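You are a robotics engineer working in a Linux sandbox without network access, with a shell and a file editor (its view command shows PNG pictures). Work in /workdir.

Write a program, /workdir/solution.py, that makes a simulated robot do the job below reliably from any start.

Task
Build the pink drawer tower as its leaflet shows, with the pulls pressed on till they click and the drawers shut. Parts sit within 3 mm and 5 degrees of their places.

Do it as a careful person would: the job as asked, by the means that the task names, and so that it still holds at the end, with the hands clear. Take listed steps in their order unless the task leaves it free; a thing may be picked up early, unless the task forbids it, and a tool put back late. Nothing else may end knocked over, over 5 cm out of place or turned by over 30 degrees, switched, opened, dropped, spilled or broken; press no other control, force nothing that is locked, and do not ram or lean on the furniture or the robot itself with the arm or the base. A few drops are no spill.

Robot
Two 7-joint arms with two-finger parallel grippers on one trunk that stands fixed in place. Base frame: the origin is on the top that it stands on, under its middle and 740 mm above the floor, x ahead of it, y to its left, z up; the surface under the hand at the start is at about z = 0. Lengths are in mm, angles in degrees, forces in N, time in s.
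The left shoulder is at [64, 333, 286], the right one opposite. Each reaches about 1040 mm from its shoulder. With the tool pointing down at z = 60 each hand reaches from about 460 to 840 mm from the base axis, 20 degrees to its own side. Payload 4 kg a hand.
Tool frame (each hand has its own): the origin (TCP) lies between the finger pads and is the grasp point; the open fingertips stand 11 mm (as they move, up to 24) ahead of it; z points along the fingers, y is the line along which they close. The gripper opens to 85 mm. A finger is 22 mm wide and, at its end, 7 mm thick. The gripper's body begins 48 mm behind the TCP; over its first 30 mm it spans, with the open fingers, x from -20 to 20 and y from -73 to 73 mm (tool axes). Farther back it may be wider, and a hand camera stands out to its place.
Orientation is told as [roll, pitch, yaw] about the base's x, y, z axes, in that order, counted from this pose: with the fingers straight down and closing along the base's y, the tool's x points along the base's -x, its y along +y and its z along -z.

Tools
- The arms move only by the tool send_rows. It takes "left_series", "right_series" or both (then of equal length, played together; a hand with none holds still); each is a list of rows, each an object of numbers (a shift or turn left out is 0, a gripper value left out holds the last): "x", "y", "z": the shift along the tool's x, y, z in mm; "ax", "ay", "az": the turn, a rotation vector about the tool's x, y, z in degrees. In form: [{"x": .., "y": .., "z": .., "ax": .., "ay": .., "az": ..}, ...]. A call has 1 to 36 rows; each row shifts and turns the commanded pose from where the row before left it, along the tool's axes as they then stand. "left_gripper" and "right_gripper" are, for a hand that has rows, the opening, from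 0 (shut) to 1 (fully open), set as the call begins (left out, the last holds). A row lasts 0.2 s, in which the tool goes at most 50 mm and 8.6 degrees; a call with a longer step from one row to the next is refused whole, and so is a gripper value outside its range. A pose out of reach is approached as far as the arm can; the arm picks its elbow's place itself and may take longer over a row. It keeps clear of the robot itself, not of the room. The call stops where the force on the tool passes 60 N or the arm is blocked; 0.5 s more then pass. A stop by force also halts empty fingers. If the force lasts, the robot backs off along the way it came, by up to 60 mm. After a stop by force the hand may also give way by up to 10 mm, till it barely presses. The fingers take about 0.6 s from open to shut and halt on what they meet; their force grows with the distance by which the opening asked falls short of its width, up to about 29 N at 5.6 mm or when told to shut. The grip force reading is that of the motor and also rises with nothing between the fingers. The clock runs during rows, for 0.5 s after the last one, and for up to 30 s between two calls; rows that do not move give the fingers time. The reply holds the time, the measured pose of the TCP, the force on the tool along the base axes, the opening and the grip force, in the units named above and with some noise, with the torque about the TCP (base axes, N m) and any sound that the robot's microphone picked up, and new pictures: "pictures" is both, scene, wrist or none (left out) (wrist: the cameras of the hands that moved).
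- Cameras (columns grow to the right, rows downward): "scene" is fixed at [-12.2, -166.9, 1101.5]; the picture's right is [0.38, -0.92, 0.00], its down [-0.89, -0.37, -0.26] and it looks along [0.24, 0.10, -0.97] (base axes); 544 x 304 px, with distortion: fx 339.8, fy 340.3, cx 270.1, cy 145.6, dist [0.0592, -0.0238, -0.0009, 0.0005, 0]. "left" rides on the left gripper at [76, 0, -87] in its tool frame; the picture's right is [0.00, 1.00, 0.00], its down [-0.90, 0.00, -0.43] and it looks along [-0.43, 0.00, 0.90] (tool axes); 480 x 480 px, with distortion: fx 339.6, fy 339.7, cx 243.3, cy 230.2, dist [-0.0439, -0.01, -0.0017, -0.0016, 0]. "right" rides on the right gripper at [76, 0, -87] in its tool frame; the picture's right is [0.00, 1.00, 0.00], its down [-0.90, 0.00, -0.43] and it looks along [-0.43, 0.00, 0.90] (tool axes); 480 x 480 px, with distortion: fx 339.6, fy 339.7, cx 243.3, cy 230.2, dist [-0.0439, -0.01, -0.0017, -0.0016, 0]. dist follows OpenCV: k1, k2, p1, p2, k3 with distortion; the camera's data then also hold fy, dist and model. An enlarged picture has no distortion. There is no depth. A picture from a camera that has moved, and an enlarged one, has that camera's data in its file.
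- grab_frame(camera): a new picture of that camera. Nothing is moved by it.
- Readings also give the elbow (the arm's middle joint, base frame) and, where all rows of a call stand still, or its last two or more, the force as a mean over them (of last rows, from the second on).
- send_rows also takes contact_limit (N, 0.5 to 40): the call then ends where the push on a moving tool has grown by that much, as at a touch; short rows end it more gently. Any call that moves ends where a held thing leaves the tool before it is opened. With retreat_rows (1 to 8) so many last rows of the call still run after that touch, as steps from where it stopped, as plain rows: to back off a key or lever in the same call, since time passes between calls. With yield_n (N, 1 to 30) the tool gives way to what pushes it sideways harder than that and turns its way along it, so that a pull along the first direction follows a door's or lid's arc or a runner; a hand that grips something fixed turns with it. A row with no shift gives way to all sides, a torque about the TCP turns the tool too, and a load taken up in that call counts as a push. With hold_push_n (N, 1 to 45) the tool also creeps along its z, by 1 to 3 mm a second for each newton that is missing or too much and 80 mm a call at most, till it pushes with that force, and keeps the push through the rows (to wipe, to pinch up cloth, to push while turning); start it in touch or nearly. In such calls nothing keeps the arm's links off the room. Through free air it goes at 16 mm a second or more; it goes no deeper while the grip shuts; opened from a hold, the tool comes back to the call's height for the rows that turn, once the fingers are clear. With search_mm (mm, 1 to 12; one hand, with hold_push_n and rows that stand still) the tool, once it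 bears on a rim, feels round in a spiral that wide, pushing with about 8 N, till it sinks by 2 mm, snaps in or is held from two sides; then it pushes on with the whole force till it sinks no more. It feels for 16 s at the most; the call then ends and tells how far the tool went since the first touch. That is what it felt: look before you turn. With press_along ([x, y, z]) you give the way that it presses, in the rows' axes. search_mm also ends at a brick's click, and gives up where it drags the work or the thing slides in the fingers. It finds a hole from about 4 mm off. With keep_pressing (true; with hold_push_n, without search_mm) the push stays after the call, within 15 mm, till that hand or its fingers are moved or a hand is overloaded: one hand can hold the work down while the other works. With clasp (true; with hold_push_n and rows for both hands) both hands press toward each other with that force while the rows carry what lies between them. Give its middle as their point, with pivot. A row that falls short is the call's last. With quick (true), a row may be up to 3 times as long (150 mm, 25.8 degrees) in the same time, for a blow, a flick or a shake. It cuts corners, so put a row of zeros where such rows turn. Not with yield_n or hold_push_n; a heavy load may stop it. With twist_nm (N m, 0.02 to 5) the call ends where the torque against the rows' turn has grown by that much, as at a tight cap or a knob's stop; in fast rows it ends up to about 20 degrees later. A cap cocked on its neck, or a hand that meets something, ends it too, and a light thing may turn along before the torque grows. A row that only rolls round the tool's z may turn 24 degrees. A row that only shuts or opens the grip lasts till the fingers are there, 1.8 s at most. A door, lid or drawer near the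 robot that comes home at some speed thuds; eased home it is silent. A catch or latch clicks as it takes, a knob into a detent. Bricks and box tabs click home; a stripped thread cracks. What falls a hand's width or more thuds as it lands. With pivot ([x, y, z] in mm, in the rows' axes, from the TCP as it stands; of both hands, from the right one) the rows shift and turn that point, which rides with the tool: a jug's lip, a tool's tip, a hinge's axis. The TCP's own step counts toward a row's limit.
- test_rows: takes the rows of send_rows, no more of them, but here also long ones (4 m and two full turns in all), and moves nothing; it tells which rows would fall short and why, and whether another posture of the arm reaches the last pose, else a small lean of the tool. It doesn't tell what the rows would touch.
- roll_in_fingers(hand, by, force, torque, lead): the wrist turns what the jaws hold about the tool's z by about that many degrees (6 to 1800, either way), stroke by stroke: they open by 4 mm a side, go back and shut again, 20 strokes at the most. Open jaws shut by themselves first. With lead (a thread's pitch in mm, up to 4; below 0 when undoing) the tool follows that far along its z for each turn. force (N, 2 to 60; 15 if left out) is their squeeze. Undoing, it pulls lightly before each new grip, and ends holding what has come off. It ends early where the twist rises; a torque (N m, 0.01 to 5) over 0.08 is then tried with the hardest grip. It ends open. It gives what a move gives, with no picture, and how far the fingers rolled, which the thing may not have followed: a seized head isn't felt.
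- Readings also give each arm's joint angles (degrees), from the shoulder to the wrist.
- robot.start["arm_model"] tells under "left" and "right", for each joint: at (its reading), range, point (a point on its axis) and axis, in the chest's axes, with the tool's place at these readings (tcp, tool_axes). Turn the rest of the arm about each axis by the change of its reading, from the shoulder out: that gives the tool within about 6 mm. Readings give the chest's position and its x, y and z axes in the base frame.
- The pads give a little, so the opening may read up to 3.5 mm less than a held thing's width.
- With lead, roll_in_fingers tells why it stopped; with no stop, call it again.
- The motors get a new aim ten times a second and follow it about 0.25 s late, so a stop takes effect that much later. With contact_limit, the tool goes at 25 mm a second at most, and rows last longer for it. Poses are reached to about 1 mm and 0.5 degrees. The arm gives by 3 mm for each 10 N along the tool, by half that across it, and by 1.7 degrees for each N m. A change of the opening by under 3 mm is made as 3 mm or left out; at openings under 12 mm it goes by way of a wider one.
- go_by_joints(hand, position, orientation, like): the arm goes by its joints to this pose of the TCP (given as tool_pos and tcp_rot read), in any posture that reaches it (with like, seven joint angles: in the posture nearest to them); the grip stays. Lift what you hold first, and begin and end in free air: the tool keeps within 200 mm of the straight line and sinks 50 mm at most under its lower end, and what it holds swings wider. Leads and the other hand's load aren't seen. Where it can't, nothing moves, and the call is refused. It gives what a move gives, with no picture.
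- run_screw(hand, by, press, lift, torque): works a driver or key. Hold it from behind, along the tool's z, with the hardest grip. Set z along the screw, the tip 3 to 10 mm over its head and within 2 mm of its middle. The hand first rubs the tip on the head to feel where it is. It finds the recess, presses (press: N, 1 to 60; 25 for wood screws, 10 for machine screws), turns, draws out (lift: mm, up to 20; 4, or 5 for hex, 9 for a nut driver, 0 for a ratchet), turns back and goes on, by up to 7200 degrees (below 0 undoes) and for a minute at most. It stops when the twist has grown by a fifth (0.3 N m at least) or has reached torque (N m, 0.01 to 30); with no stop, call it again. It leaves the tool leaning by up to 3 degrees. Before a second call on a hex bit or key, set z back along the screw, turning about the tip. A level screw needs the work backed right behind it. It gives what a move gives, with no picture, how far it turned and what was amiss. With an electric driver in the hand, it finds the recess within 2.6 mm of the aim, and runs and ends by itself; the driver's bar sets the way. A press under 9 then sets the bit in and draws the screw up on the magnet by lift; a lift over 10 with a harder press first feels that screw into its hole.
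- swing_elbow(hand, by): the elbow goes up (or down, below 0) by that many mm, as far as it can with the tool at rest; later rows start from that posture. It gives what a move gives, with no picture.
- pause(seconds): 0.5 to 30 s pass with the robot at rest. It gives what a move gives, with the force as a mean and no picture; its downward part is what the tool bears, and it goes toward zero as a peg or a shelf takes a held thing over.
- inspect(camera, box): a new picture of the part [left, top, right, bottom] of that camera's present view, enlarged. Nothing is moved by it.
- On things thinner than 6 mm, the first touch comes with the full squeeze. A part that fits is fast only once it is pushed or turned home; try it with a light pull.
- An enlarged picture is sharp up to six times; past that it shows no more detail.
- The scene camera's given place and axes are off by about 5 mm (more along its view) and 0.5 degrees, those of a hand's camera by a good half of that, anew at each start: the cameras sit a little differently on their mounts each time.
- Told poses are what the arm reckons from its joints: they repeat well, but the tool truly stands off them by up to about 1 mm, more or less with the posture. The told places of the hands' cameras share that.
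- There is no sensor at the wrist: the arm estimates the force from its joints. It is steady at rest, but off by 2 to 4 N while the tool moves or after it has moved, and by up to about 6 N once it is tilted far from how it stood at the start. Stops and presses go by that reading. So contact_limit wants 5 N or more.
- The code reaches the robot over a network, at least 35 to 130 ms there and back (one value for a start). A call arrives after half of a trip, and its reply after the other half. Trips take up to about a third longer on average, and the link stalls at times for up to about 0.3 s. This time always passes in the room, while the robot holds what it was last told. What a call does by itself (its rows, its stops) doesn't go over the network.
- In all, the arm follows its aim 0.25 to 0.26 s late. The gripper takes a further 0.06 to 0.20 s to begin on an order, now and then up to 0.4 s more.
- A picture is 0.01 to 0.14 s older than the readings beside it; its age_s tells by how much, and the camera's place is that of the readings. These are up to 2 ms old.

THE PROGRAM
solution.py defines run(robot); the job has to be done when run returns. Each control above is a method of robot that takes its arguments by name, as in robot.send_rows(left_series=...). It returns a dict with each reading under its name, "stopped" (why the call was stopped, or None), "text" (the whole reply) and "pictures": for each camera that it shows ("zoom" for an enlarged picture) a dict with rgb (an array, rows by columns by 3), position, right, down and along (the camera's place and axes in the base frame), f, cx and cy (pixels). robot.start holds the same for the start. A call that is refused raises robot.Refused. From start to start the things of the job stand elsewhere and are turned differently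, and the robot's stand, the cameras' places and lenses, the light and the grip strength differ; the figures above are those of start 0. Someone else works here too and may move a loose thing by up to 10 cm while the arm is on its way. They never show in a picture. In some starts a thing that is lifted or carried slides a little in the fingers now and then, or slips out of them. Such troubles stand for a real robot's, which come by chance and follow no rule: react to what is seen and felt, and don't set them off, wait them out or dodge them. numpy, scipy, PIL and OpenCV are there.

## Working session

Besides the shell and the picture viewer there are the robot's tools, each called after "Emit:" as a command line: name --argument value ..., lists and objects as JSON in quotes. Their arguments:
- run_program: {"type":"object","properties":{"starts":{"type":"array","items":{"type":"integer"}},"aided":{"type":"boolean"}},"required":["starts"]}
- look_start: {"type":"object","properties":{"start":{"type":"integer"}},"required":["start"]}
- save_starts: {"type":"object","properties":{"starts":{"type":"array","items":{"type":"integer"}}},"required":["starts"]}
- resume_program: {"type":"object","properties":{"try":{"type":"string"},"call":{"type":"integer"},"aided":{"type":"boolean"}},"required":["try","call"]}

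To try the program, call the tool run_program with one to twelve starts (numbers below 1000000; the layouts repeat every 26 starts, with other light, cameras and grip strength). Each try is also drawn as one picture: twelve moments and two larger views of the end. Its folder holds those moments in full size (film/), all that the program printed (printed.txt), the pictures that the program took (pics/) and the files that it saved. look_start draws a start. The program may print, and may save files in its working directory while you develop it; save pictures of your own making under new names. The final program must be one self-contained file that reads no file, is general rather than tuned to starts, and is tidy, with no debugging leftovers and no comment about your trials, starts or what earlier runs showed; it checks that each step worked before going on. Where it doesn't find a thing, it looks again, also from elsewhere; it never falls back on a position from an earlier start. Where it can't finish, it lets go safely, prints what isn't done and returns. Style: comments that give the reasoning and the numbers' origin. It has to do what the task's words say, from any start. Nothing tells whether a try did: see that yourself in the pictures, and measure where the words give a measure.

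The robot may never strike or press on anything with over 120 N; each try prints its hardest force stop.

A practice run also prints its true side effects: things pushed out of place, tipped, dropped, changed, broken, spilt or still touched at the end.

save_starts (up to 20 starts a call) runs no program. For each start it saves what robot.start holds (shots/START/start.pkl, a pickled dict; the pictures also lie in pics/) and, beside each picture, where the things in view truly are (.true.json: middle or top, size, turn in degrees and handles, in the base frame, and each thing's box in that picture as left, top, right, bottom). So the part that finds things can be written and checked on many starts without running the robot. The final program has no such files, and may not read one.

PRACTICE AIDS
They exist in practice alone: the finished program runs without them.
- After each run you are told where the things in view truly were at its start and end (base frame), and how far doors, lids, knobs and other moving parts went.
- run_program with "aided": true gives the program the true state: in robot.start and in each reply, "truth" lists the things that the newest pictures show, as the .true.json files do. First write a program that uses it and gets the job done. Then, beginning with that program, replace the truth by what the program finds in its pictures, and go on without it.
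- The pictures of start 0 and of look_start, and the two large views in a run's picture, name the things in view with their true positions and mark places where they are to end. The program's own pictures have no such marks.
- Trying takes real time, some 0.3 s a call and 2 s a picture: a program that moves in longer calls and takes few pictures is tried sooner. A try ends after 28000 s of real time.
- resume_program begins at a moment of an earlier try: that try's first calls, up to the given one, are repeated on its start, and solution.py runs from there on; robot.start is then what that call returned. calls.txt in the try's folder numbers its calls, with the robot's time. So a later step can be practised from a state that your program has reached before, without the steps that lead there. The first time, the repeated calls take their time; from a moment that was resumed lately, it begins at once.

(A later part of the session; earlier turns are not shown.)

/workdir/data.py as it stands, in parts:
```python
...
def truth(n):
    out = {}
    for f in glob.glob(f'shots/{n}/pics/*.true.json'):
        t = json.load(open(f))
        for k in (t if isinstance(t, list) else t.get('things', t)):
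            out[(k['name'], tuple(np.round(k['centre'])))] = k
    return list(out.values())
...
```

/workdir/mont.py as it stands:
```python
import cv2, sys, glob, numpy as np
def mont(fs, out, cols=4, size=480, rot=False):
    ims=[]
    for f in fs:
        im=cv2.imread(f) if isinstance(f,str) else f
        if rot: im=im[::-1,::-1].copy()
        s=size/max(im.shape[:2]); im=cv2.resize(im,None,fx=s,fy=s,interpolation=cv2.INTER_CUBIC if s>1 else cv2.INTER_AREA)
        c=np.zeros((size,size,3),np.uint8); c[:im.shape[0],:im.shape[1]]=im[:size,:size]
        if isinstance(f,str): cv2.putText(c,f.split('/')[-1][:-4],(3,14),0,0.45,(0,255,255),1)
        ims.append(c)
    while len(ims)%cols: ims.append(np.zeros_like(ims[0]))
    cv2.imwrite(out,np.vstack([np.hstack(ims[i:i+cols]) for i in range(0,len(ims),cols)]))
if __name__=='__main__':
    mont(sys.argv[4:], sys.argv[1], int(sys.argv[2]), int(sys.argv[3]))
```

```bash
cd /workdir && ./lg 019 | grep -v 'merits\|fit f\|  part \| part ' | cut -c1-130 | head -190; ./lg 019 | grep -o 'fit f.*match [0-9.]*' | awk '{a[$3]=a[$3]" "$5} END{for(k in a) print k, a[k]}'
```

```text
[ 61 84] found Counter({'wall': 6, 'drawer': 3, 'divider': 3, 'pull': 3, 'shelf': 2, 'top': 1, 'base': 1, 'cup': 1})
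[ 89 162] calibrate left base [902, 463] [(0.45), (0.73), (0.73), (0.61)]
[ 89 162] mount [-0.88 2.3 3.84 -0.08 -0.53 -0.24] plate [297.54 -73.65 -1.07 0.03 0.01 5.79]
[ 99 190] calibrate right base [1142, 720] [(0.77), (0.73), (0.68), (0.75)]
[ 99 190] mount [-0.21 2.15 -0.65 0.17 0.04 0.04] plate [296.92 -72.29 -0.58 -0.05 -0.04 5.41]
[ 133 249] === checkpoint 1 at call 101
[ 133 249] PLAN wall [223. 81. 32.] right width 12 cost 0.21 leans 0 0 
[ 144 272] slid [ 0.22 -0.04 -0.51 -0.03 0.31 0.24] 1
[ 144 272] tower moved [ 0.97 0.26 -0.31 -0.08 0.35 -0.07]
[ 148 281] . send_ r 6 {'contact_limit': 8.0} [252.5, -75.5, 47.7] [-0.2, 0.0, 95.3] F [0.9, -0.6, 0.1] w 11.6 q [56, 30, 4, 130, 
[ 148 281] lowered [-0.11 0.17 0.19 -0.08 0.03 -0.28]
[ 151 285] tower moved [-0.5 -0.4 0.47 0.06 0.14 -0.26]
[ 151 285] CHECK wall [ 0.24 0.03 -0.38 -0.4 -0.15 -0. ]
[ 151 285] === checkpoint 2 at call 125
[ 152 285] PLAN wall [241. 115. 33.] right width 12 cost 0.15 leans 0 0 
[ 162 309] slid [-0.72 0.04 1. -0.26 0.59 0.13] 1
[ 162 309] tower moved [ 0.04 0.34 -0.36 -0.03 0.04 -0.07]
[ 164 315] . send_ r 6 {'contact_limit': 8.0} [342.2, -68.7, 48.9] [-0.6, -0.2, 95.7] F [-0.3, -0.2, 0.9] w 11.6 q [46, 34, 4, 118
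[ 164 315] lowered [ 0.22 0.38 -0.13 -0.09 -0.11 0.21]
[ 166 319] tower moved [-0.1 0.5 -0.19 -0.03 -0.22 0.06]
[ 166 319] CHECK wall [ 1.68 -0.68 0.24 -1.11 -1.96 0.56]
[ 166 319] === checkpoint 3 at call 150
[ 168 319] PLAN drawer [ 313. -193. 15.] right width 2.8 cost 0.25 leans 0 0 
[ 183 356] slid [-0.23 0.03 0.16 1.14 -0.17 0.67] 1
[ 183 356] tower moved [ 0.56 -0.78 1.06 0.05 0.3 0.01]
[ 188 366] . send_ r 20 {'contact_limit': 8.0} [302.7, -131.6, 77.2] [0.9, 0.2, 5.8] F [0.0, 0.2, -0.5] w 2.7 q [16, 28, -29, 129,
[ 188 366] lowered [-0.2 0.26 27.85 -0.02 -0. 0.11]
[ 188 367] SETBACK the drawer does not go in
[ 190 370] slid [-1.61 0.09 0.34 -0.17 8.17 0.23] 1
[ 190 370] tower moved [ 0.09 -0.23 0.13 -0.04 -0.05 -0.16]
[ 193 376] . send_ r 20 {'contact_limit': 8.0} [298.1, -131.5, 81.4] [0.5, -7.9, 5.8] F [1.0, -0.2, -0.5] w 2.7 q [27, 23, -21, 13
[ 193 376] lowered [-0.78 0.9 31.76 -0.19 0.11 0.12]
[ 200 386] . send_ r 20 {'contact_limit': 8.0} [299.0, -132.1, 48.2] [0.6, -8.3, 5.5] F [-0.4, 0.0, 0.6] w 2.7 q [37, 28, -9, 138,
[ 200 386] lowered [-0.73 0.3 -1.31 -0.09 -0.29 -0.16]
[ 205 392] tower moved [-0.19 0.71 -0.47 0.03 -0.03 0.33]
[ 205 392] CHECK drawer [-0.71 0.04 0.82 -0.42 0.83 -0.08]
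[ 205 392] === checkpoint 4 at call 198
[ 207 392] PLAN pull [ 689. -378. 5.] right width 26.0 cost 2.08 leans 15 15 
[ 221 423] slid [ 0.89 0.27 -2.03 -0.35 0.38 0.24] 1
[ 221 423] tower moved [ 0.53 0.13 -0.12 0.09 -0.18 -0.22]
[ 221 423] drawer at [-2.79 -1.25 9. 0.03 -0.02 0.1 ]
[ 225 430] . send_ r 6 {'contact_limit': 8.0} [301.2, -139.7, 49.9] [0.2, -15.5, -84.9] F [1.2, 0.8, -0.5] w 25.9 q [46, 34, -5, 1
[ 225 430] TEXT heard: snap
[ 225 430] lowered [ 0.22 -0.17 0.9 -0.13 -0.04 -0.16]
[ 227 435] tower moved [ 0.38 0.2 0.46 -0.07 0.11 -0.91]
[ 228 435] drawer at [-2.08 -1.24 8.98 0.03 -0.02 0.31]
[ 228 435] CHECK pull [-0.58 -0.52 -2.01 1.37 -0.4 0.13]
[ 228 435] === checkpoint 5 at call 224
[ 229 435] PLAN divider [ 412. -324. 19.] right width 3.0 cost 0.04 leans 0 0 
[ 244 470] slid [-2.49 0.14 3.75 0.12 -0.49 0.43] 1
[ 244 470] tower moved [-1.91 -0.11 -0.5 -0.05 0.13 0.37]
[ 244 470] drawer at [-0.84 -0.99 9.15 0.03 0.12 0.04]
[ 251 478] . send_ r 12 {'contact_limit': 8.0} [293.2, -72.6, 49.5] [0.4, 0.5, 4.8] F [-0.1, -1.1, 1.3] w 2.4 q [26, 35, -29, 124,
[ 251 478] lowered [-0.33 0.41 -0.71 0.13 0.06 -0.18]
[ 254 481] tower moved [-0.54 0.74 -0.07 0.01 -0.06 0.02]
[ 254 481] drawer at [-0.89 -0.92 9.17 0.1 0.2 0.05]
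[ 254 481] CHECK divider [-0.4 0.2 -0.59 -0.33 -0.01 -0.15]
[ 254 481] === checkpoint 6 at call 248
[ 255 481] PLAN shelf [457. 59. 10.] right width 19.5 cost 0.22 leans 0 0 
[ 264 503] slid [-0.97 0.07 -0.05 0.47 0.01 0.17] 1
[ 265 503] tower moved [-0.15 -0.89 0.55 0. -0.28 -0.03]
[ 269 512] . send_ r 8 {'contact_limit': 8.0} [298.9, -118.8, 82.4] [0.4, 0.0, 4.7] F [-0.6, 1.8, 0.1] w 20.0 q [20, 27, -27, 128,
[ 269 512] lowered [ 0.31 -0.79 14.34 0.04 0.09 0.07]
[ 269 513] SETBACK the shelf does not go in
[ 271 516] slid [-0.48 0.36 0.14 0.1 0.4 0.07] 1
[ 272 516] tower moved [ 0.34 0.1 -0.17 0.02 -0.03 -0.02]
[ 278 526] . send_ r 8 {'contact_limit': 8.0} [298.8, -118.3, 67.3] [0.1, -0.6, 4.6] F [0.9, 0.8, 0.5] w 20.0 q [22, 29, -26, 129,
[ 278 526] lowered [ 0.7 -0.13 -1.05 -0.38 -0.08 -0.09]
[ 280 530] tower moved [-0.12 -0.13 0.36 0.02 0.23 -0.08]
[ 280 530] CHECK shelf [-0.07 -0.4 -0.98 0.09 0.16 0.05]
[ 280 530] === checkpoint 7 at call 283
[ 281 530] PLAN wall [257. 151. 34.] right width 12 cost 0.16 leans 0 0 
[ 292 554] slid [-0.43 -0.08 0.79 0.01 0.38 0.05] 1
[ 293 554] tower moved [ 0.38 -0.35 -1.65 0.02 -0.16 -0.11]
[ 299 564] . send_ r 6 {'contact_limit': 8.0} [251.0, -76.0, 90.0] [-0.3, -0.3, 94.7] F [0.2, 0.2, -0.4] w 11.6 q [68, 23, 20, 129
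[ 299 564] lowered [-0.17 0.01 -0.39 -0.18 -0.06 -0.04]
[ 302 569] tower moved [-0.5 -0.06 0.03 -0.05 0.09 0.27]
[ 302 569] CHECK wall [-0.06 0.18 -0.68 -0.24 -0.15 -0.16]
[ 302 569] === checkpoint 8 at call 307
[ 303 569] PLAN wall [273. 187. 33.] right width 12 cost 0.15 leans 0 0 
[ 313 590] slid [ 0.43 -0.21 -1.74 -0.39 -0.13 0.22] 1
[ 314 590] tower moved [ 0.37 0.61 -0.83 0.03 -0.17 -0.04]
[ 318 597] . send_ r 6 {'contact_limit': 8.0} [340.5, -67.2, 89.9] [-0.8, 0.1, 95.0] F [0.1, 0.2, 0.1] w 11.6 q [58, 29, 20, 117, 
[ 318 597] lowered [ 0.29 0.34 2.44 -0.02 -0.12 -0.13]
[ 321 601] tower moved [ 0.16 -0.05 0.36 -0.04 0.08 0.04]
[ 321 601] CHECK wall [-0.05 0.6 -0.17 -0.52 0.06 0.3 ]
[ 321 601] === checkpoint 9 at call 329
[ 321 601] PLAN drawer [ 455. -194. 13.] right width 2.8 cost 0.17 leans 0 0 
[ 333 628] slid [-0.25 0.23 0.36 0.64 -0.16 0.28] 1
[ 334 628] tower moved [-0.59 -0.36 1.19 -0. 0.35 0.04]
[ 345 640] . send_ r 20 {'contact_limit': 8.0} [300.1, -131.3, 91.2] [0.8, 0.5, 5.3] F [0.2, -1.3, 1.6] w 2.7 q [38, 22, 0, 129, -
[ 345 640] lowered [-0.74 0.55 -0.72 0.17 0.05 0.22]
[ 352 646] tower moved [ 0.15 0.83 -0.66 -0.04 -0.07 0.17]
[ 352 646] CHECK drawer [-1.05 0.1 0.27 -0.12 0.62 -0.06]
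[ 352 646] === checkpoint 10 at call 356
[ 361 646] PLAN pull [ 347. -415. 6.] left width 26.0 cost 5.09 leans 20 22 STOP at [460. 84. 8. 0. 47. 174.]
[ 380 696] slid [-2.49 -0.11 2.81 -0.11 12.43 0.09] 1
[ 383 703] . send_ l 6 {'contact_limit': 8.0} [459.8, 80.3, 32.1] [0.1, 9.8, -89.5] F [-0.4, -0.2, 0.7] w 25.9 q [46, 46, 15, 95, 
[ 383 703] lowered [ 0.32 -0.3 -2.16 0.13 0.23 0.27]
[ 398 734] PLAN pull [460. 85. 5.] right width 26.0 cost 1.73 leans 14 15 
[ 410 760] slid [ 0.66 0.16 -1.49 -0.37 0.99 0.31] 1
[ 411 760] tower moved [ 0.46 0.16 0.16 0.15 -0.22 -0.11]
[ 411 760] drawer at [-3.62 -1.04 52.01 0. -0.05 0.03]
[ 417 767] . send_ r 6 {'contact_limit': 8.0} [298.3, -141.1, 92.7] [-0.2, -15.9, -84.6] F [1.8, 0.5, 0.3] w 25.9 q [29, 31, -27, 
[ 417 767] TEXT heard: snap
[ 417 767] lowered [ 0.16 -0.33 1.14 -0.02 -0.13 0.23]
[ 420 771] tower moved [ 0.04 0.02 1.24 -0.07 0.12 -0.2 ]
[ 420 771] drawer at [-3.62 -1.04 52.01 0. -0.05 0.03]
[ 420 771] CHECK pull [ 1.81 -0.68 -3.46 1.47 -0.28 0.23]
[ 424 777] tower moved [-1.08 0.03 -1.93 0.08 0.66 0.08]
[ 424 777] drawer at [-3.36 -0.44 52.11 0.06 -0.16 -0.16]
[ 424 777] CHECK pull [ 2.47 -0.82 0.08 -0.18 -0.99 0.57]
[ 424 777] === checkpoint 11 at call 415
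[ 425 777] PLAN divider [ 456. -324. 18.] right width 3.0 cost 0.03 leans 0 1 
[ 443 812] slid [-1.59 0.23 2.63 0.19 -0.44 0.46] 1
[ 443 812] tower moved [ 0.23 0.22 0.73 -0.07 -0.48 -0.12]
[ 443 812] drawer at [-0.73 -1.03 52.07 0.05 0. -0.04]
[ 452 820] . send_ r 12 {'contact_limit': 8.0} [293.4, -71.7, 89.7] [0.0, 0.6, 4.8] F [1.1, -0.6, 0.6] w 2.4 q [26, 29, -28, 121, 
[ 452 820] lowered [-0.28 0.35 -0.78 -0.29 -0.13 0.02]
[ 456 825] tower moved [-0.15 -0.22 -0.12 -0.02 -0.1 0.02]
[ 456 825] drawer at [-0.92 -0.86 51.96 0.1 0.1 -0.04]
[ 456 825] CHECK divider [-0.32 0.39 -0.55 -0.36 0.04 0.01]
[ 456 825] === checkpoint 12 at call 439
[ 457 825] PLAN shelf [498. 309. 7.] left width 26.5 cost 0.56 leans 0 0 
[ 473 858] slid [-0.32 -0.04 -0.36 -0.33 0.56 -0.06] 1
[ 473 858] tower moved [ 0.68 -1.78 0.36 -0.13 -0.57 0.35]
[ 480 866] . send_ l 8 {'contact_limit': 8.0} [257.3, -76.4, 111.3] [-0.9, -0.1, 94.5] F [-1.1, 0.8, 0.0] w 26.7 q [50, 35, -22, 1
[ 480 866] lowered [-0.23 -0.29 -0.61 -0.24 -0.05 -0.2 ]
[ 483 870] tower moved [-0.45 0.13 0.44 0.13 0.48 -0.17]
[ 483 870] CHECK shelf [ 0.01 -0.2 -2.14 0.17 -0.6 -0.2 ]
[ 483 870] === checkpoint 13 at call 462
[ 484 870] PLAN wall [290. 225. 32.] right width 12 cost 0.15 leans 0 0 
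[ 500 905] slid [ 0.04 0.27 -2.1 0.36 -0.16 0.26] 1
[ 500 905] tower moved [ 0.42 0.73 -1.44 -0.03 -0.28 -0.47]
[ 507 915] . send_ r 6 {'contact_limit': 8.0} [251.0, -74.4, 131.7] [0.2, 0.1, 94.5] F [1.7, -0.1, -0.5] w 11.6 q [53, 17, 0, 124,
[ 507 915] lowered [0.07 0.03 1.03 0.05 0.11 0.02]
[ 510 919] tower moved [-0.35 -0.05 -0.29 0. 0.23 0.31]
[ 510 919] CHECK wall [ 0.19 0.47 -0.52 -0.31 -0.09 -0.11]
[ 510 919] === checkpoint 14 at call 488
[ 511 919] PLAN wall [304. 262. 28.] right width 12 cost 0.0 leans 0 0 
[ 523 941] slid [-0.48 -0.14 -1.65 -0.63 0.37 0.71] 1
[ 523 941] tower moved [ 1.76 0.06 0.63 -0.06 0.17 0.22]
[ 531 951] . send_ r 6 {'contact_limit': 8.0} [341.4, -68.4, 131.3] [-0.6, -0.2, 95.0] F [0.6, 2.0, 0.0] w 11.6 q [44, 23, 2, 114,
[ 531 951] lowered [-0.98 0.53 -0.87 -0.17 0.05 -0.03]
[ 535 955] tower moved [-0.24 -0.05 0.43 -0.1 0.04 0.58]
[ 535 955] CHECK wall [-1.43 -0.08 -1.14 -0.34 -0.2 -0.53]
[ 535 955] === checkpoint 15 at call 512
[ 535 955] PLAN drawer [ 290. -304. 15.] left width 2.8 cost 0.3 leans 0 0 
[ 553 994] slid [-1.51 -0.05 3.07 0.31 -3.28 0.28] 2
[ 553 994] tower moved [ 0.51 -0.6 -0.62 0.36 -0.47 -0.4 ]
[ 560 1005] . send_ l 20 {'contact_limit': 8.0} [302.3, -133.3, 163.8] [0.0, 3.5, -175.4] F [-0.5, 0.3, 1.3] w 2.7 q [76, 36, 20, 
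[ 560 1005] lowered [-0.34 -1.07 27.07 0.05 0.02 -0.22]
[ 562 1006] SETBACK the drawer does not go in
[ 564 1008] slid [ 1.31 1.31 -2.32 -0.17 5.32 -0.14] 1
[ 565 1008] tower moved [-0.55 0.27 0.26 -0. 0.04 -0.24]
[ 573 1019] . send_ l 20 {'contact_limit': 8.0} [301.9, -131.1, 162.1] [-0.1, -1.9, -175.7] F [-0.5, -1.1, -0.8] w 3.2 q [71, 37, 
[ 573 1019] lowered [-0.1 -0.45 27.3 -0.01 0.07 -0.15]
[ 582 1028] . send_ l 20 {'contact_limit': 8.0} [303.5, -131.6, 161.3] [-0.4, -1.6, -175.6] F [-0.3, 0.1, 0.7] w 2.7 q [71, 37, 17
[ 582 1028] lowered [ 0.19 -0.86 26.76 0.29 -0.24 -0.06]
[ 591 1036] . send_ l 20 {'contact_limit': 8.0} [301.0, -130.8, 160.8] [-0.1, -1.4, -175.4] F [-0.1, 0.5, -0.6] w 3.2 q [71, 37, 1
[ 591 1036] lowered [ 0.52 -0.08 26. -0.01 -0.43 0.15]
[ 598 1044] . send_ l 20 {'contact_limit': 8.0} [301.5, -129.8, 161.0] [-0.1, -1.6, -175.4] F [-1.5, 0.6, 1.8] w 2.7 q [71, 37, 16
[ 598 1044] lowered [-0.45 -0.53 26.2 -0.01 -0.23 0.15]
[ 607 1053] . send_ l 20 {'contact_limit': 8.0} [302.3, -133.0, 161.2] [0.0, -1.7, -175.4] F [-1.0, 0.6, 1.5] w 2.7 q [71, 37, 16,
[ 607 1053] lowered [ 0.02 -1.05 26.32 -0.11 -0.13 0.15]
[ 609 1054] SETBACK the drawer does not go in
[ 612 1057] slid [-1.31 0.28 0.67 0.38 7.34 0.04] 1
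[ 613 1057] tower moved [ 0.31 -0.27 -0.37 0.03 -0.17 0.78]
[ 620 1068] . send_ l 20 {'contact_limit': 8.0} [307.2, -130.7, 165.8] [0.3, -9.0, -174.9] F [-0.7, -0.4, 1.4] w 2.7 q [64, 39, 13
[ 620 1068] lowered [ 1.21 -0.58 31.08 -0.07 -0.01 -0.16]
[ 628 1076] . send_ l 20 {'contact_limit': 8.0} [307.9, -130.9, 165.3] [0.4, -8.7, -174.8] F [-0.6, -0.3, 1.0] w 2.7 q [64, 39, 12
[ 628 1076] lowered [ 0.6 -0.93 30.47 -0.17 -0.31 -0.04]
[ 637 1084] . send_ l 20 {'contact_limit': 8.0} [305.5, -130.7, 132.2] [0.1, -9.2, -174.8] F [0.4, 0.0, 1.9] w 2.7 q [64, 41, 11, 
[ 637 1084] lowered [ 0.45 -0.4 -2.31 0.13 0.19 -0.09]
[ 646 1090] tower moved [-0.59 0.06 -0.73 -0.1 0.25 -0.15]
[ 646 1090] CHECK drawer [ 0.39 -0.92 0.17 0.43 -0.27 -0.27]
[ 646 1090] === checkpoint 16 at call 606
[ 655 1090] PLAN pull [ 547. -365. 5.] right width 26.0 cost 3.82 leans 1 0 STOP at [ 460. 84. 8. 18. -32. -117.]
[ 682 1154] slid [-0.68 0.12 -0.55 0.34 -0.04 -0.33] 1
[ 686 1160] . send_ r 6 {'contact_limit': 8.0} [459.2, 84.0, 27.2] [0.3, -0.5, -30.3] F [0.2, 0.0, 0.0] w 25.9 q [35, 55, -21, 77,
[ 686 1160] lowered [ 0.21 -0.76 -1.13 0.13 -0.1 -0.11]
[ 695 1176] PLAN pull [456. 86. 5.] right width 26.0 cost 1.75 leans 16 15 
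[ 705 1195] slid [ 1.03 -0.03 -1.52 -0.57 -0.16 0.65] 1
[ 705 1195] tower moved [-0.79 1.62 0.1 0. 0.22 -0.37]
[ 705 1195] drawer at [ 0.45 -2.4 94.73 0.06 -0. -0.14]
[ 712 1206] . send_ r 6 {'contact_limit': 8.0} [302.5, -143.1, 133.3] [-1.1, -15.0, -84.7] F [1.0, 1.1, -1.5] w 25.9 q [40, 23, -1
[ 712 1206] TEXT heard: snap
[ 712 1206] lowered [-0.3 -1.3 0.61 -0.21 0.21 -0.11]
[ 715 1210] tower moved [-0.01 0.04 2.56 -0.09 -0.02 -0.03]
[ 715 1210] drawer at [ 0.44 -6.85 94.73 0.06 -0. -0.22]
hand_pull  0.65 0.40 0.65 0.58 0.44
check_wall  0.64 0.60 0.62 0.54 0.61 0.55
see_wall  0.66 0.68 0.74 0.72 0.70 0.68
hand_top  0.56 0.55 0.56
see_shelf  0.57 0.68
hand_drawer  0.59 0.62 0.57 0.23 0.47 0.45
host  0.45 0.90 0.61 0.59 0.48 0.00 0.52 0.60 0.60 0.66 0.01 0.54 0.57 0.65 0.60 0.63 0.70
check_divider  0.43 0.41 0.37
check_pull  0.55 0.55 0.42 0.50 0.48
see_drawer  0.64 0.64 0.64
check_shelf  0.61 0.65
see_pull  0.36 0.40 0.50 0.53 0.51 0.42 0.61 0.50 0.40 0.59
see_cup  0.29 0.36 0.24 0.29 0.42 0.34 0.40 0.24 0.28 0.36 0.20 0.30 0.27 0.25 0.25 0.29 0.22 0.37 0.22 0.21 0.36 0.21 0.20 0.38 0.28 0.25 0.28 0.38 0.21 0.36 0.39 0.28 0.30 0.33 0.25 0.28 0.41
see_top  0.72
hand_shelf  0.65 0.66 0.64
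hand_divider  0.56 0.58 0.55 0.63 0.70 0.59 0.57
see_divider  0.49 0.54 0.58 0.39 0.43
tower  0.52 0.75 0.67 0.71 0.50 0.52 0.61 0.67 0.69 0.65 0.68 0.59 0.58 0.47 0.52 0.63 0.50 0.54 0.47 0.57 0.67 0.79 0.51 0.61 0.65 0.47 0.52 0.49 0.64 0.47 0.46 0.42 0.45 0.48 0.51 0.60 0.80 0.37 0.56 0.54 0.54 0.63 0.58 0.44 0.39 0.45 0.48 0.75
check_drawer  0.57 0.57 0.66
hand_wall  0.65 0.46 0.62 0.54 0.60 0.60
see_base  0.69
check_top  0.63 0.65
```

View /workdir/runs/019_start21/film.png

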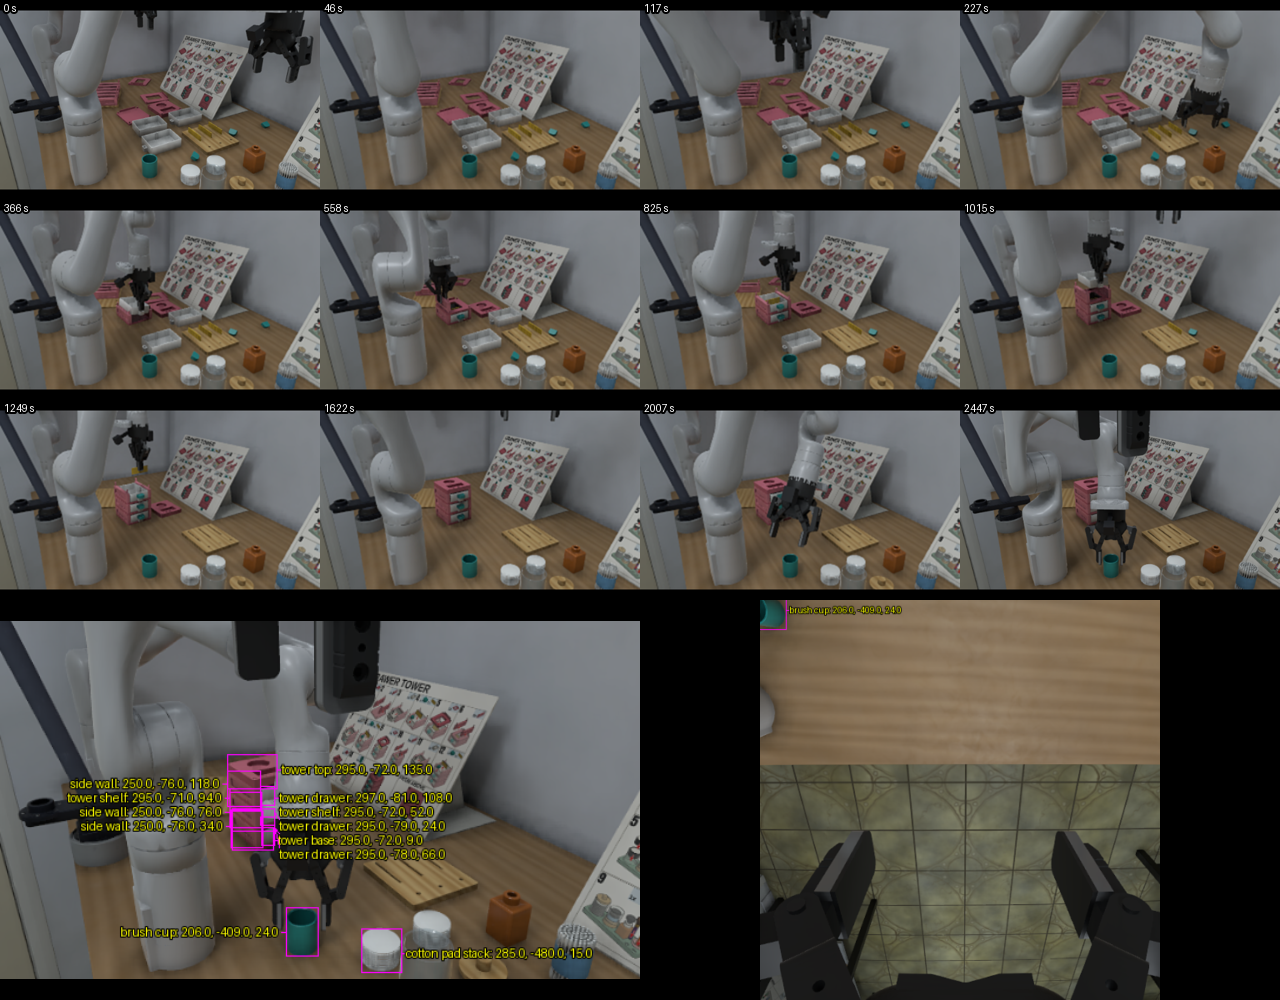

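```bash
cd /workdir && python3 - <<'E'
import data, collections
seen=collections.defaultdict(list)
for n in range(26):
    for t in data.truth(n): seen[t['name']].append(t)
for k,v in seen.items():
    if any(w in k for w in ('tower','wall','draw','cup')): print(k, len(v), {a:b for a,b in v[0].items() if a not in('name',)}, set(str(t.get('size')) for t in v).__len__())
E
./lg -c 019 19 | grep -v 'merits' | grep -n "gripper': 0.0\|SETBACK\|PLAN" | head -12 | cut -c1-170; ./lg 019 16 18 | grep -v 'merits\|fit f'| cut -c1-110 | tail -32; ls runs/019*/f*cup* | head -8
```

```text
tower base 26 {'centre': [326.0, -59.0, 9.0], 'size': [102.0, 112.0, 18.0], 'yaw': -95.0, 'tilt': 0, 'foot_top_z': [0.0, 18.0], 'box': [209, 45, 305, 154]} 1
side wall 156 {'centre': [182.0, -14.0, 33.0], 'size': [12.0, 112.0, 49.0], 'yaw': -86.0, 'tilt': 0, 'foot_top_z': [8.0, 57.0], 'box': [295, -33, 315, 17]} 1
tower drawer 78 {'centre': [182.0, -145.0, 15.0], 'size': [76.0, 119.0, 30.0], 'yaw': 13.0, 'tilt': 0, 'foot_top_z': [0.0, 30.0], 'box': [115, -33, 238, 8]} 1
drawer divider 78 {'centre': [403.0, -327.0, 17.0], 'size': [69.0, 3.0, 25.0], 'yaw': -95.0, 'tilt': 0, 'foot_top_z': [4.0, 29.0], 'box': [8, 163, 72, 175]} 1
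tower shelf 52 {'centre': [421.0, 88.0, 9.0], 'size': [102.0, 112.0, 17.0], 'yaw': -90.0, 'tilt': 0, 'foot_top_z': [0.0, 17.0], 'box': [322, 135, 414, 223]} 1
tower top 26 {'centre': [471.0, -38.0, 8.0], 'size': [102.0, 112.0, 16.0], 'yaw': -88.0, 'tilt': 0, 'foot_top_z': [0.0, 16.0], 'box': [229, 172, 310, 255]} 1
2:[1014 1611] PLAN cup [ 204. -408. 23.] left width 40 cost 0.51 leans 15 15 
12:[1027 1643] SETBACK a cup is not where it was
23:[1045 1682] PLAN cup [ 203. -409. 25.] left width 40 cost 0.5 leans 15 15 
40:[1064 1732] . send_ l 4 {'left_gripper': 0.0} [204.1, -403.9, 52.2] [0.2, 14.8, 89.1] F [-0.7, 0.1, 0.3] w 41.6 q [78, 64, 1, 47, -6, 54, 16] 
42:[1064 1733] SETBACK the fingers missed the cup
44:[1067 1735] PLAN cup [ 204. -408. 23.] left width 40 cost 0.58 leans 15 15 
56:[1079 1766] SETBACK a cup is not where it was
66:[1096 1805] PLAN cup [ 205. -408. 24.] left width 40 cost 0.61 leans 7 7 
67:[1098 1805] SETBACK no way for the left arm
68:[1100 1805] PLAN cup [ 205. -408. 24.] left width 40 cost 1.05 leans 8 7 
77:[1112 1838] SETBACK a cup is not where it was
89:[1129 1879] PLAN cup [ 205. -409. 24.] right width 40 cost 1.14 leans 22 22 
[ 920 1517] lowered [ 0.04 -0.68 12.04 -0.31 0.32 0.02]
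[ 926 1522] . send_ r 8 {'contact_limit': 8.0} [292.6, -51.6, 164.7] [0.1, 7.7, -174.4] F [1.5, 0.0, 0.2] w 69
[ 926 1522] lowered [ 0.06 -0.37 11.51 -0.21 0.42 0.14]
[ 932 1529] . send_ r 8 {'contact_limit': 8.0} [293.1, -49.7, 164.7] [0.5, 8.1, -174.4] F [1.4, -0.7, 1.5] w 6
[ 932 1529] lowered [-0.52 -0.08 11.66 -0.6 0.02 0.08]
[ 938 1536] . send_ r 8 {'contact_limit': 8.0} [293.9, -52.1, 164.8] [0.3, 8.0, -175.0] F [0.7, -0.1, 0.4] w 6
[ 938 1536] lowered [-0.21 0.32 11.69 -0.41 0.12 -0.49]
[ 939 1537] SETBACK the top does not go in
[ 942 1540] slid [ 0.25 -0.19 -0.38 0.06 -0.15 0. ] 1
[ 943 1540] tower moved [-0.35 0.03 -0.21 0. -0.01 -0.01]
[ 947 1545] . send_ r 8 {'contact_limit': 8.0} [293.1, -51.1, 165.1] [0.0, 7.9, -174.5] F [2.2, 1.9, 0.9] w 69
[ 947 1545] lowered [-0.21 0.3 12.48 -0.06 0.38 0.07]
[ 953 1552] . send_ r 8 {'contact_limit': 8.0} [294.0, -51.4, 164.9] [0.4, 8.3, -174.5] F [0.9, 0.4, 0.5] w 69
[ 953 1552] lowered [-0.6 -0.24 12.43 -0.45 -0.02 0.01]
[ 959 1559] . send_ r 8 {'contact_limit': 8.0} [292.5, -51.5, 164.6] [0.2, 7.8, -174.5] F [1.3, 0.7, 0.0] w 69
[ 959 1559] lowered [ 0.51 -0.12 12.05 -0.25 0.48 0.04]
[ 965 1566] . send_ r 8 {'contact_limit': 8.0} [293.2, -49.9, 165.2] [0.3, 8.4, -174.5] F [-0.2, 1.3, 1.2] w 6
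[ 965 1566] lowered [ 0.19 -0.03 12.7 -0.35 -0.12 0.02]
[ 971 1573] . send_ r 8 {'contact_limit': 8.0} [293.3, -52.7, 165.1] [0.3, 8.3, -174.5] F [-0.5, 0.2, 0.6] w 6
[ 971 1573] lowered [-0.02 -0.03 12.6 -0.35 -0.02 0.02]
[ 978 1580] . send_ r 8 {'contact_limit': 8.0} [294.4, -49.5, 165.1] [0.1, 8.2, -174.9] F [-0.1, 2.0, -1.3] w 
[ 978 1580] lowered [-0.49 0.02 12.52 -0.16 0.08 -0.35]
[ 984 1587] . send_ r 8 {'contact_limit': 8.0} [291.9, -53.4, 165.0] [0.4, 8.3, -174.3] F [0.8, 1.5, -1.0] w 6
[ 984 1587] lowered [ 0.29 -0.33 12.54 -0.45 -0.02 0.21]
[ 991 1594] . send_ r 8 {'contact_limit': 8.0} [294.5, -52.8, 164.9] [0.4, 8.2, -174.4] F [-0.2, -0.7, 0.2] w 
[ 991 1594] lowered [-0.54 0.02 12.43 -0.45 0.08 0.11]
[1004 1602] . send_ r 8 {'contact_limit': 8.0} [291.6, -49.8, 150.4] [0.2, 8.2, -174.5] F [1.5, 0.4, -0.3] w 6
[1004 1602] lowered [ 0.19 -0.04 -2.14 -0.25 0.08 0.04]
[1008 1606] tower moved [-0.34 -1.55 0.27 -0.01 0.58 -1.06]
[1009 1606] CHECK top [-1.96 2.76 -2.56 -0.29 -0.44 1.04]
[1011 1611] tower moved [-0.11 2.85 0. 0. -0.41 0.13]
[1012 1611] CHECK top [-0.81 -0.2 -2.46 -0.15 0.02 0.9 ]
runs/019_start21/f145_see_cup0.jpg
runs/019_start21/f146_see_cup0.jpg
runs/019_start21/f146_see_cup1.jpg
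runs/019_start21/f147_see_cup0.jpg
runs/019_start21/f147_see_cup1.jpg
runs/019_start21/f148_see_cup0.jpg
runs/019_start21/f149_see_cup0.jpg
runs/019_start21/f149_see_cup1.jpg
```

```bash
cd /workdir && ./lg 019 16 18 | grep 'fit f.*\(top\|tower\)\|slid\|moved\|PLAN' | grep -v merits | cut -c1-120 | tail -24 | head -18; ./lg 019 15 15 | grep 'fit f' | cut -c1-60 | head -4; cd runs/019*; python3 ../../mont.py ../../tmp/a.png 3 520 f145_see_cup0.jpg f146_see_cup1.jpg $(ls f*hand_top* | tail -1) $(ls f*tower0.jpg | tail -3 | head -1) $(ls f*hand_drawer* | head -1) $(ls f*host* | sed -n 5p)
```

```text
[ 869 1449] fit f129 tower match 0.63 seen 517 doubt [0.45 0.46 0.23 0.21 0.2 0.09]
[ 869 1449] tower moved [ 0.78 -0.66 0.2 0.02 -0.38 -0.05]
[ 881 1464] fit f131 tower match 0.58 seen 597 doubt [0.45 0.4 0.24 0.2 0.21 0.1 ]
[ 881 1464] tower moved [-0.51 0.39 -0.34 0.03 0.05 0.06]
[ 882 1464] PLAN top [435. -75. 8.] right width 69.6 cost 0.24 leans 8 8 
[ 885 1469] fit f134 see_top match 0.72 seen 669 doubt [0.06 0.07 0.16 0.17 0.17 0.09]
[ 895 1488] fit f135 hand_top match 0.56 seen 463 doubt [0.13 0.13 0.28 0.37 0.43 0.18]
[ 895 1488] slid [ 0.83 0.1 1.12 -0.22 -0.39 0.09] 1
[ 895 1488] fit f136 tower match 0.44 seen 1070 doubt [0.15 0.78 0.65 0.25 0.1 0.12]
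[ 895 1488] tower moved [ 1.07 2.88 2.31 -0.06 0.21 0.98]
[ 906 1500] fit f137 hand_top match 0.55 seen 466 doubt [0.14 0.13 0.28 0.36 0.42 0.18]
[ 906 1500] slid [-0.06 -0.19 0.29 -0.1 -0.03 -0.03] 1
[ 907 1500] fit f138 tower match 0.39 seen 1003 doubt [0.16 0.65 0.65 0.25 0.1 0.13]
[ 907 1500] tower moved [ 0.42 -4.11 -0.07 -0.01 -0.19 -0.41]
[ 942 1540] fit f139 hand_top match 0.56 seen 462 doubt [0.14 0.14 0.29 0.37 0.43 0.18]
[ 942 1540] slid [ 0.25 -0.19 -0.38 0.06 -0.15 0. ] 1
[ 943 1540] fit f140 tower match 0.45 seen 995 doubt [0.15 0.65 0.64 0.25 0.1 0.13]
[ 943 1540] tower moved [-0.35 0.03 -0.21 0. -0.01 -0.01]
[ 543 975] fit f093 see_drawer match 0.64 seen 674 doubt [0.
[ 553 994] fit f094 hand_drawer match 0.23 seen 284 doubt [0
[ 553 994] fit f095 tower match 0.42 seen 1525 doubt [0.15 0
[ 564 1008] fit f096 hand_drawer match 0.47 seen 293 doubt [
```

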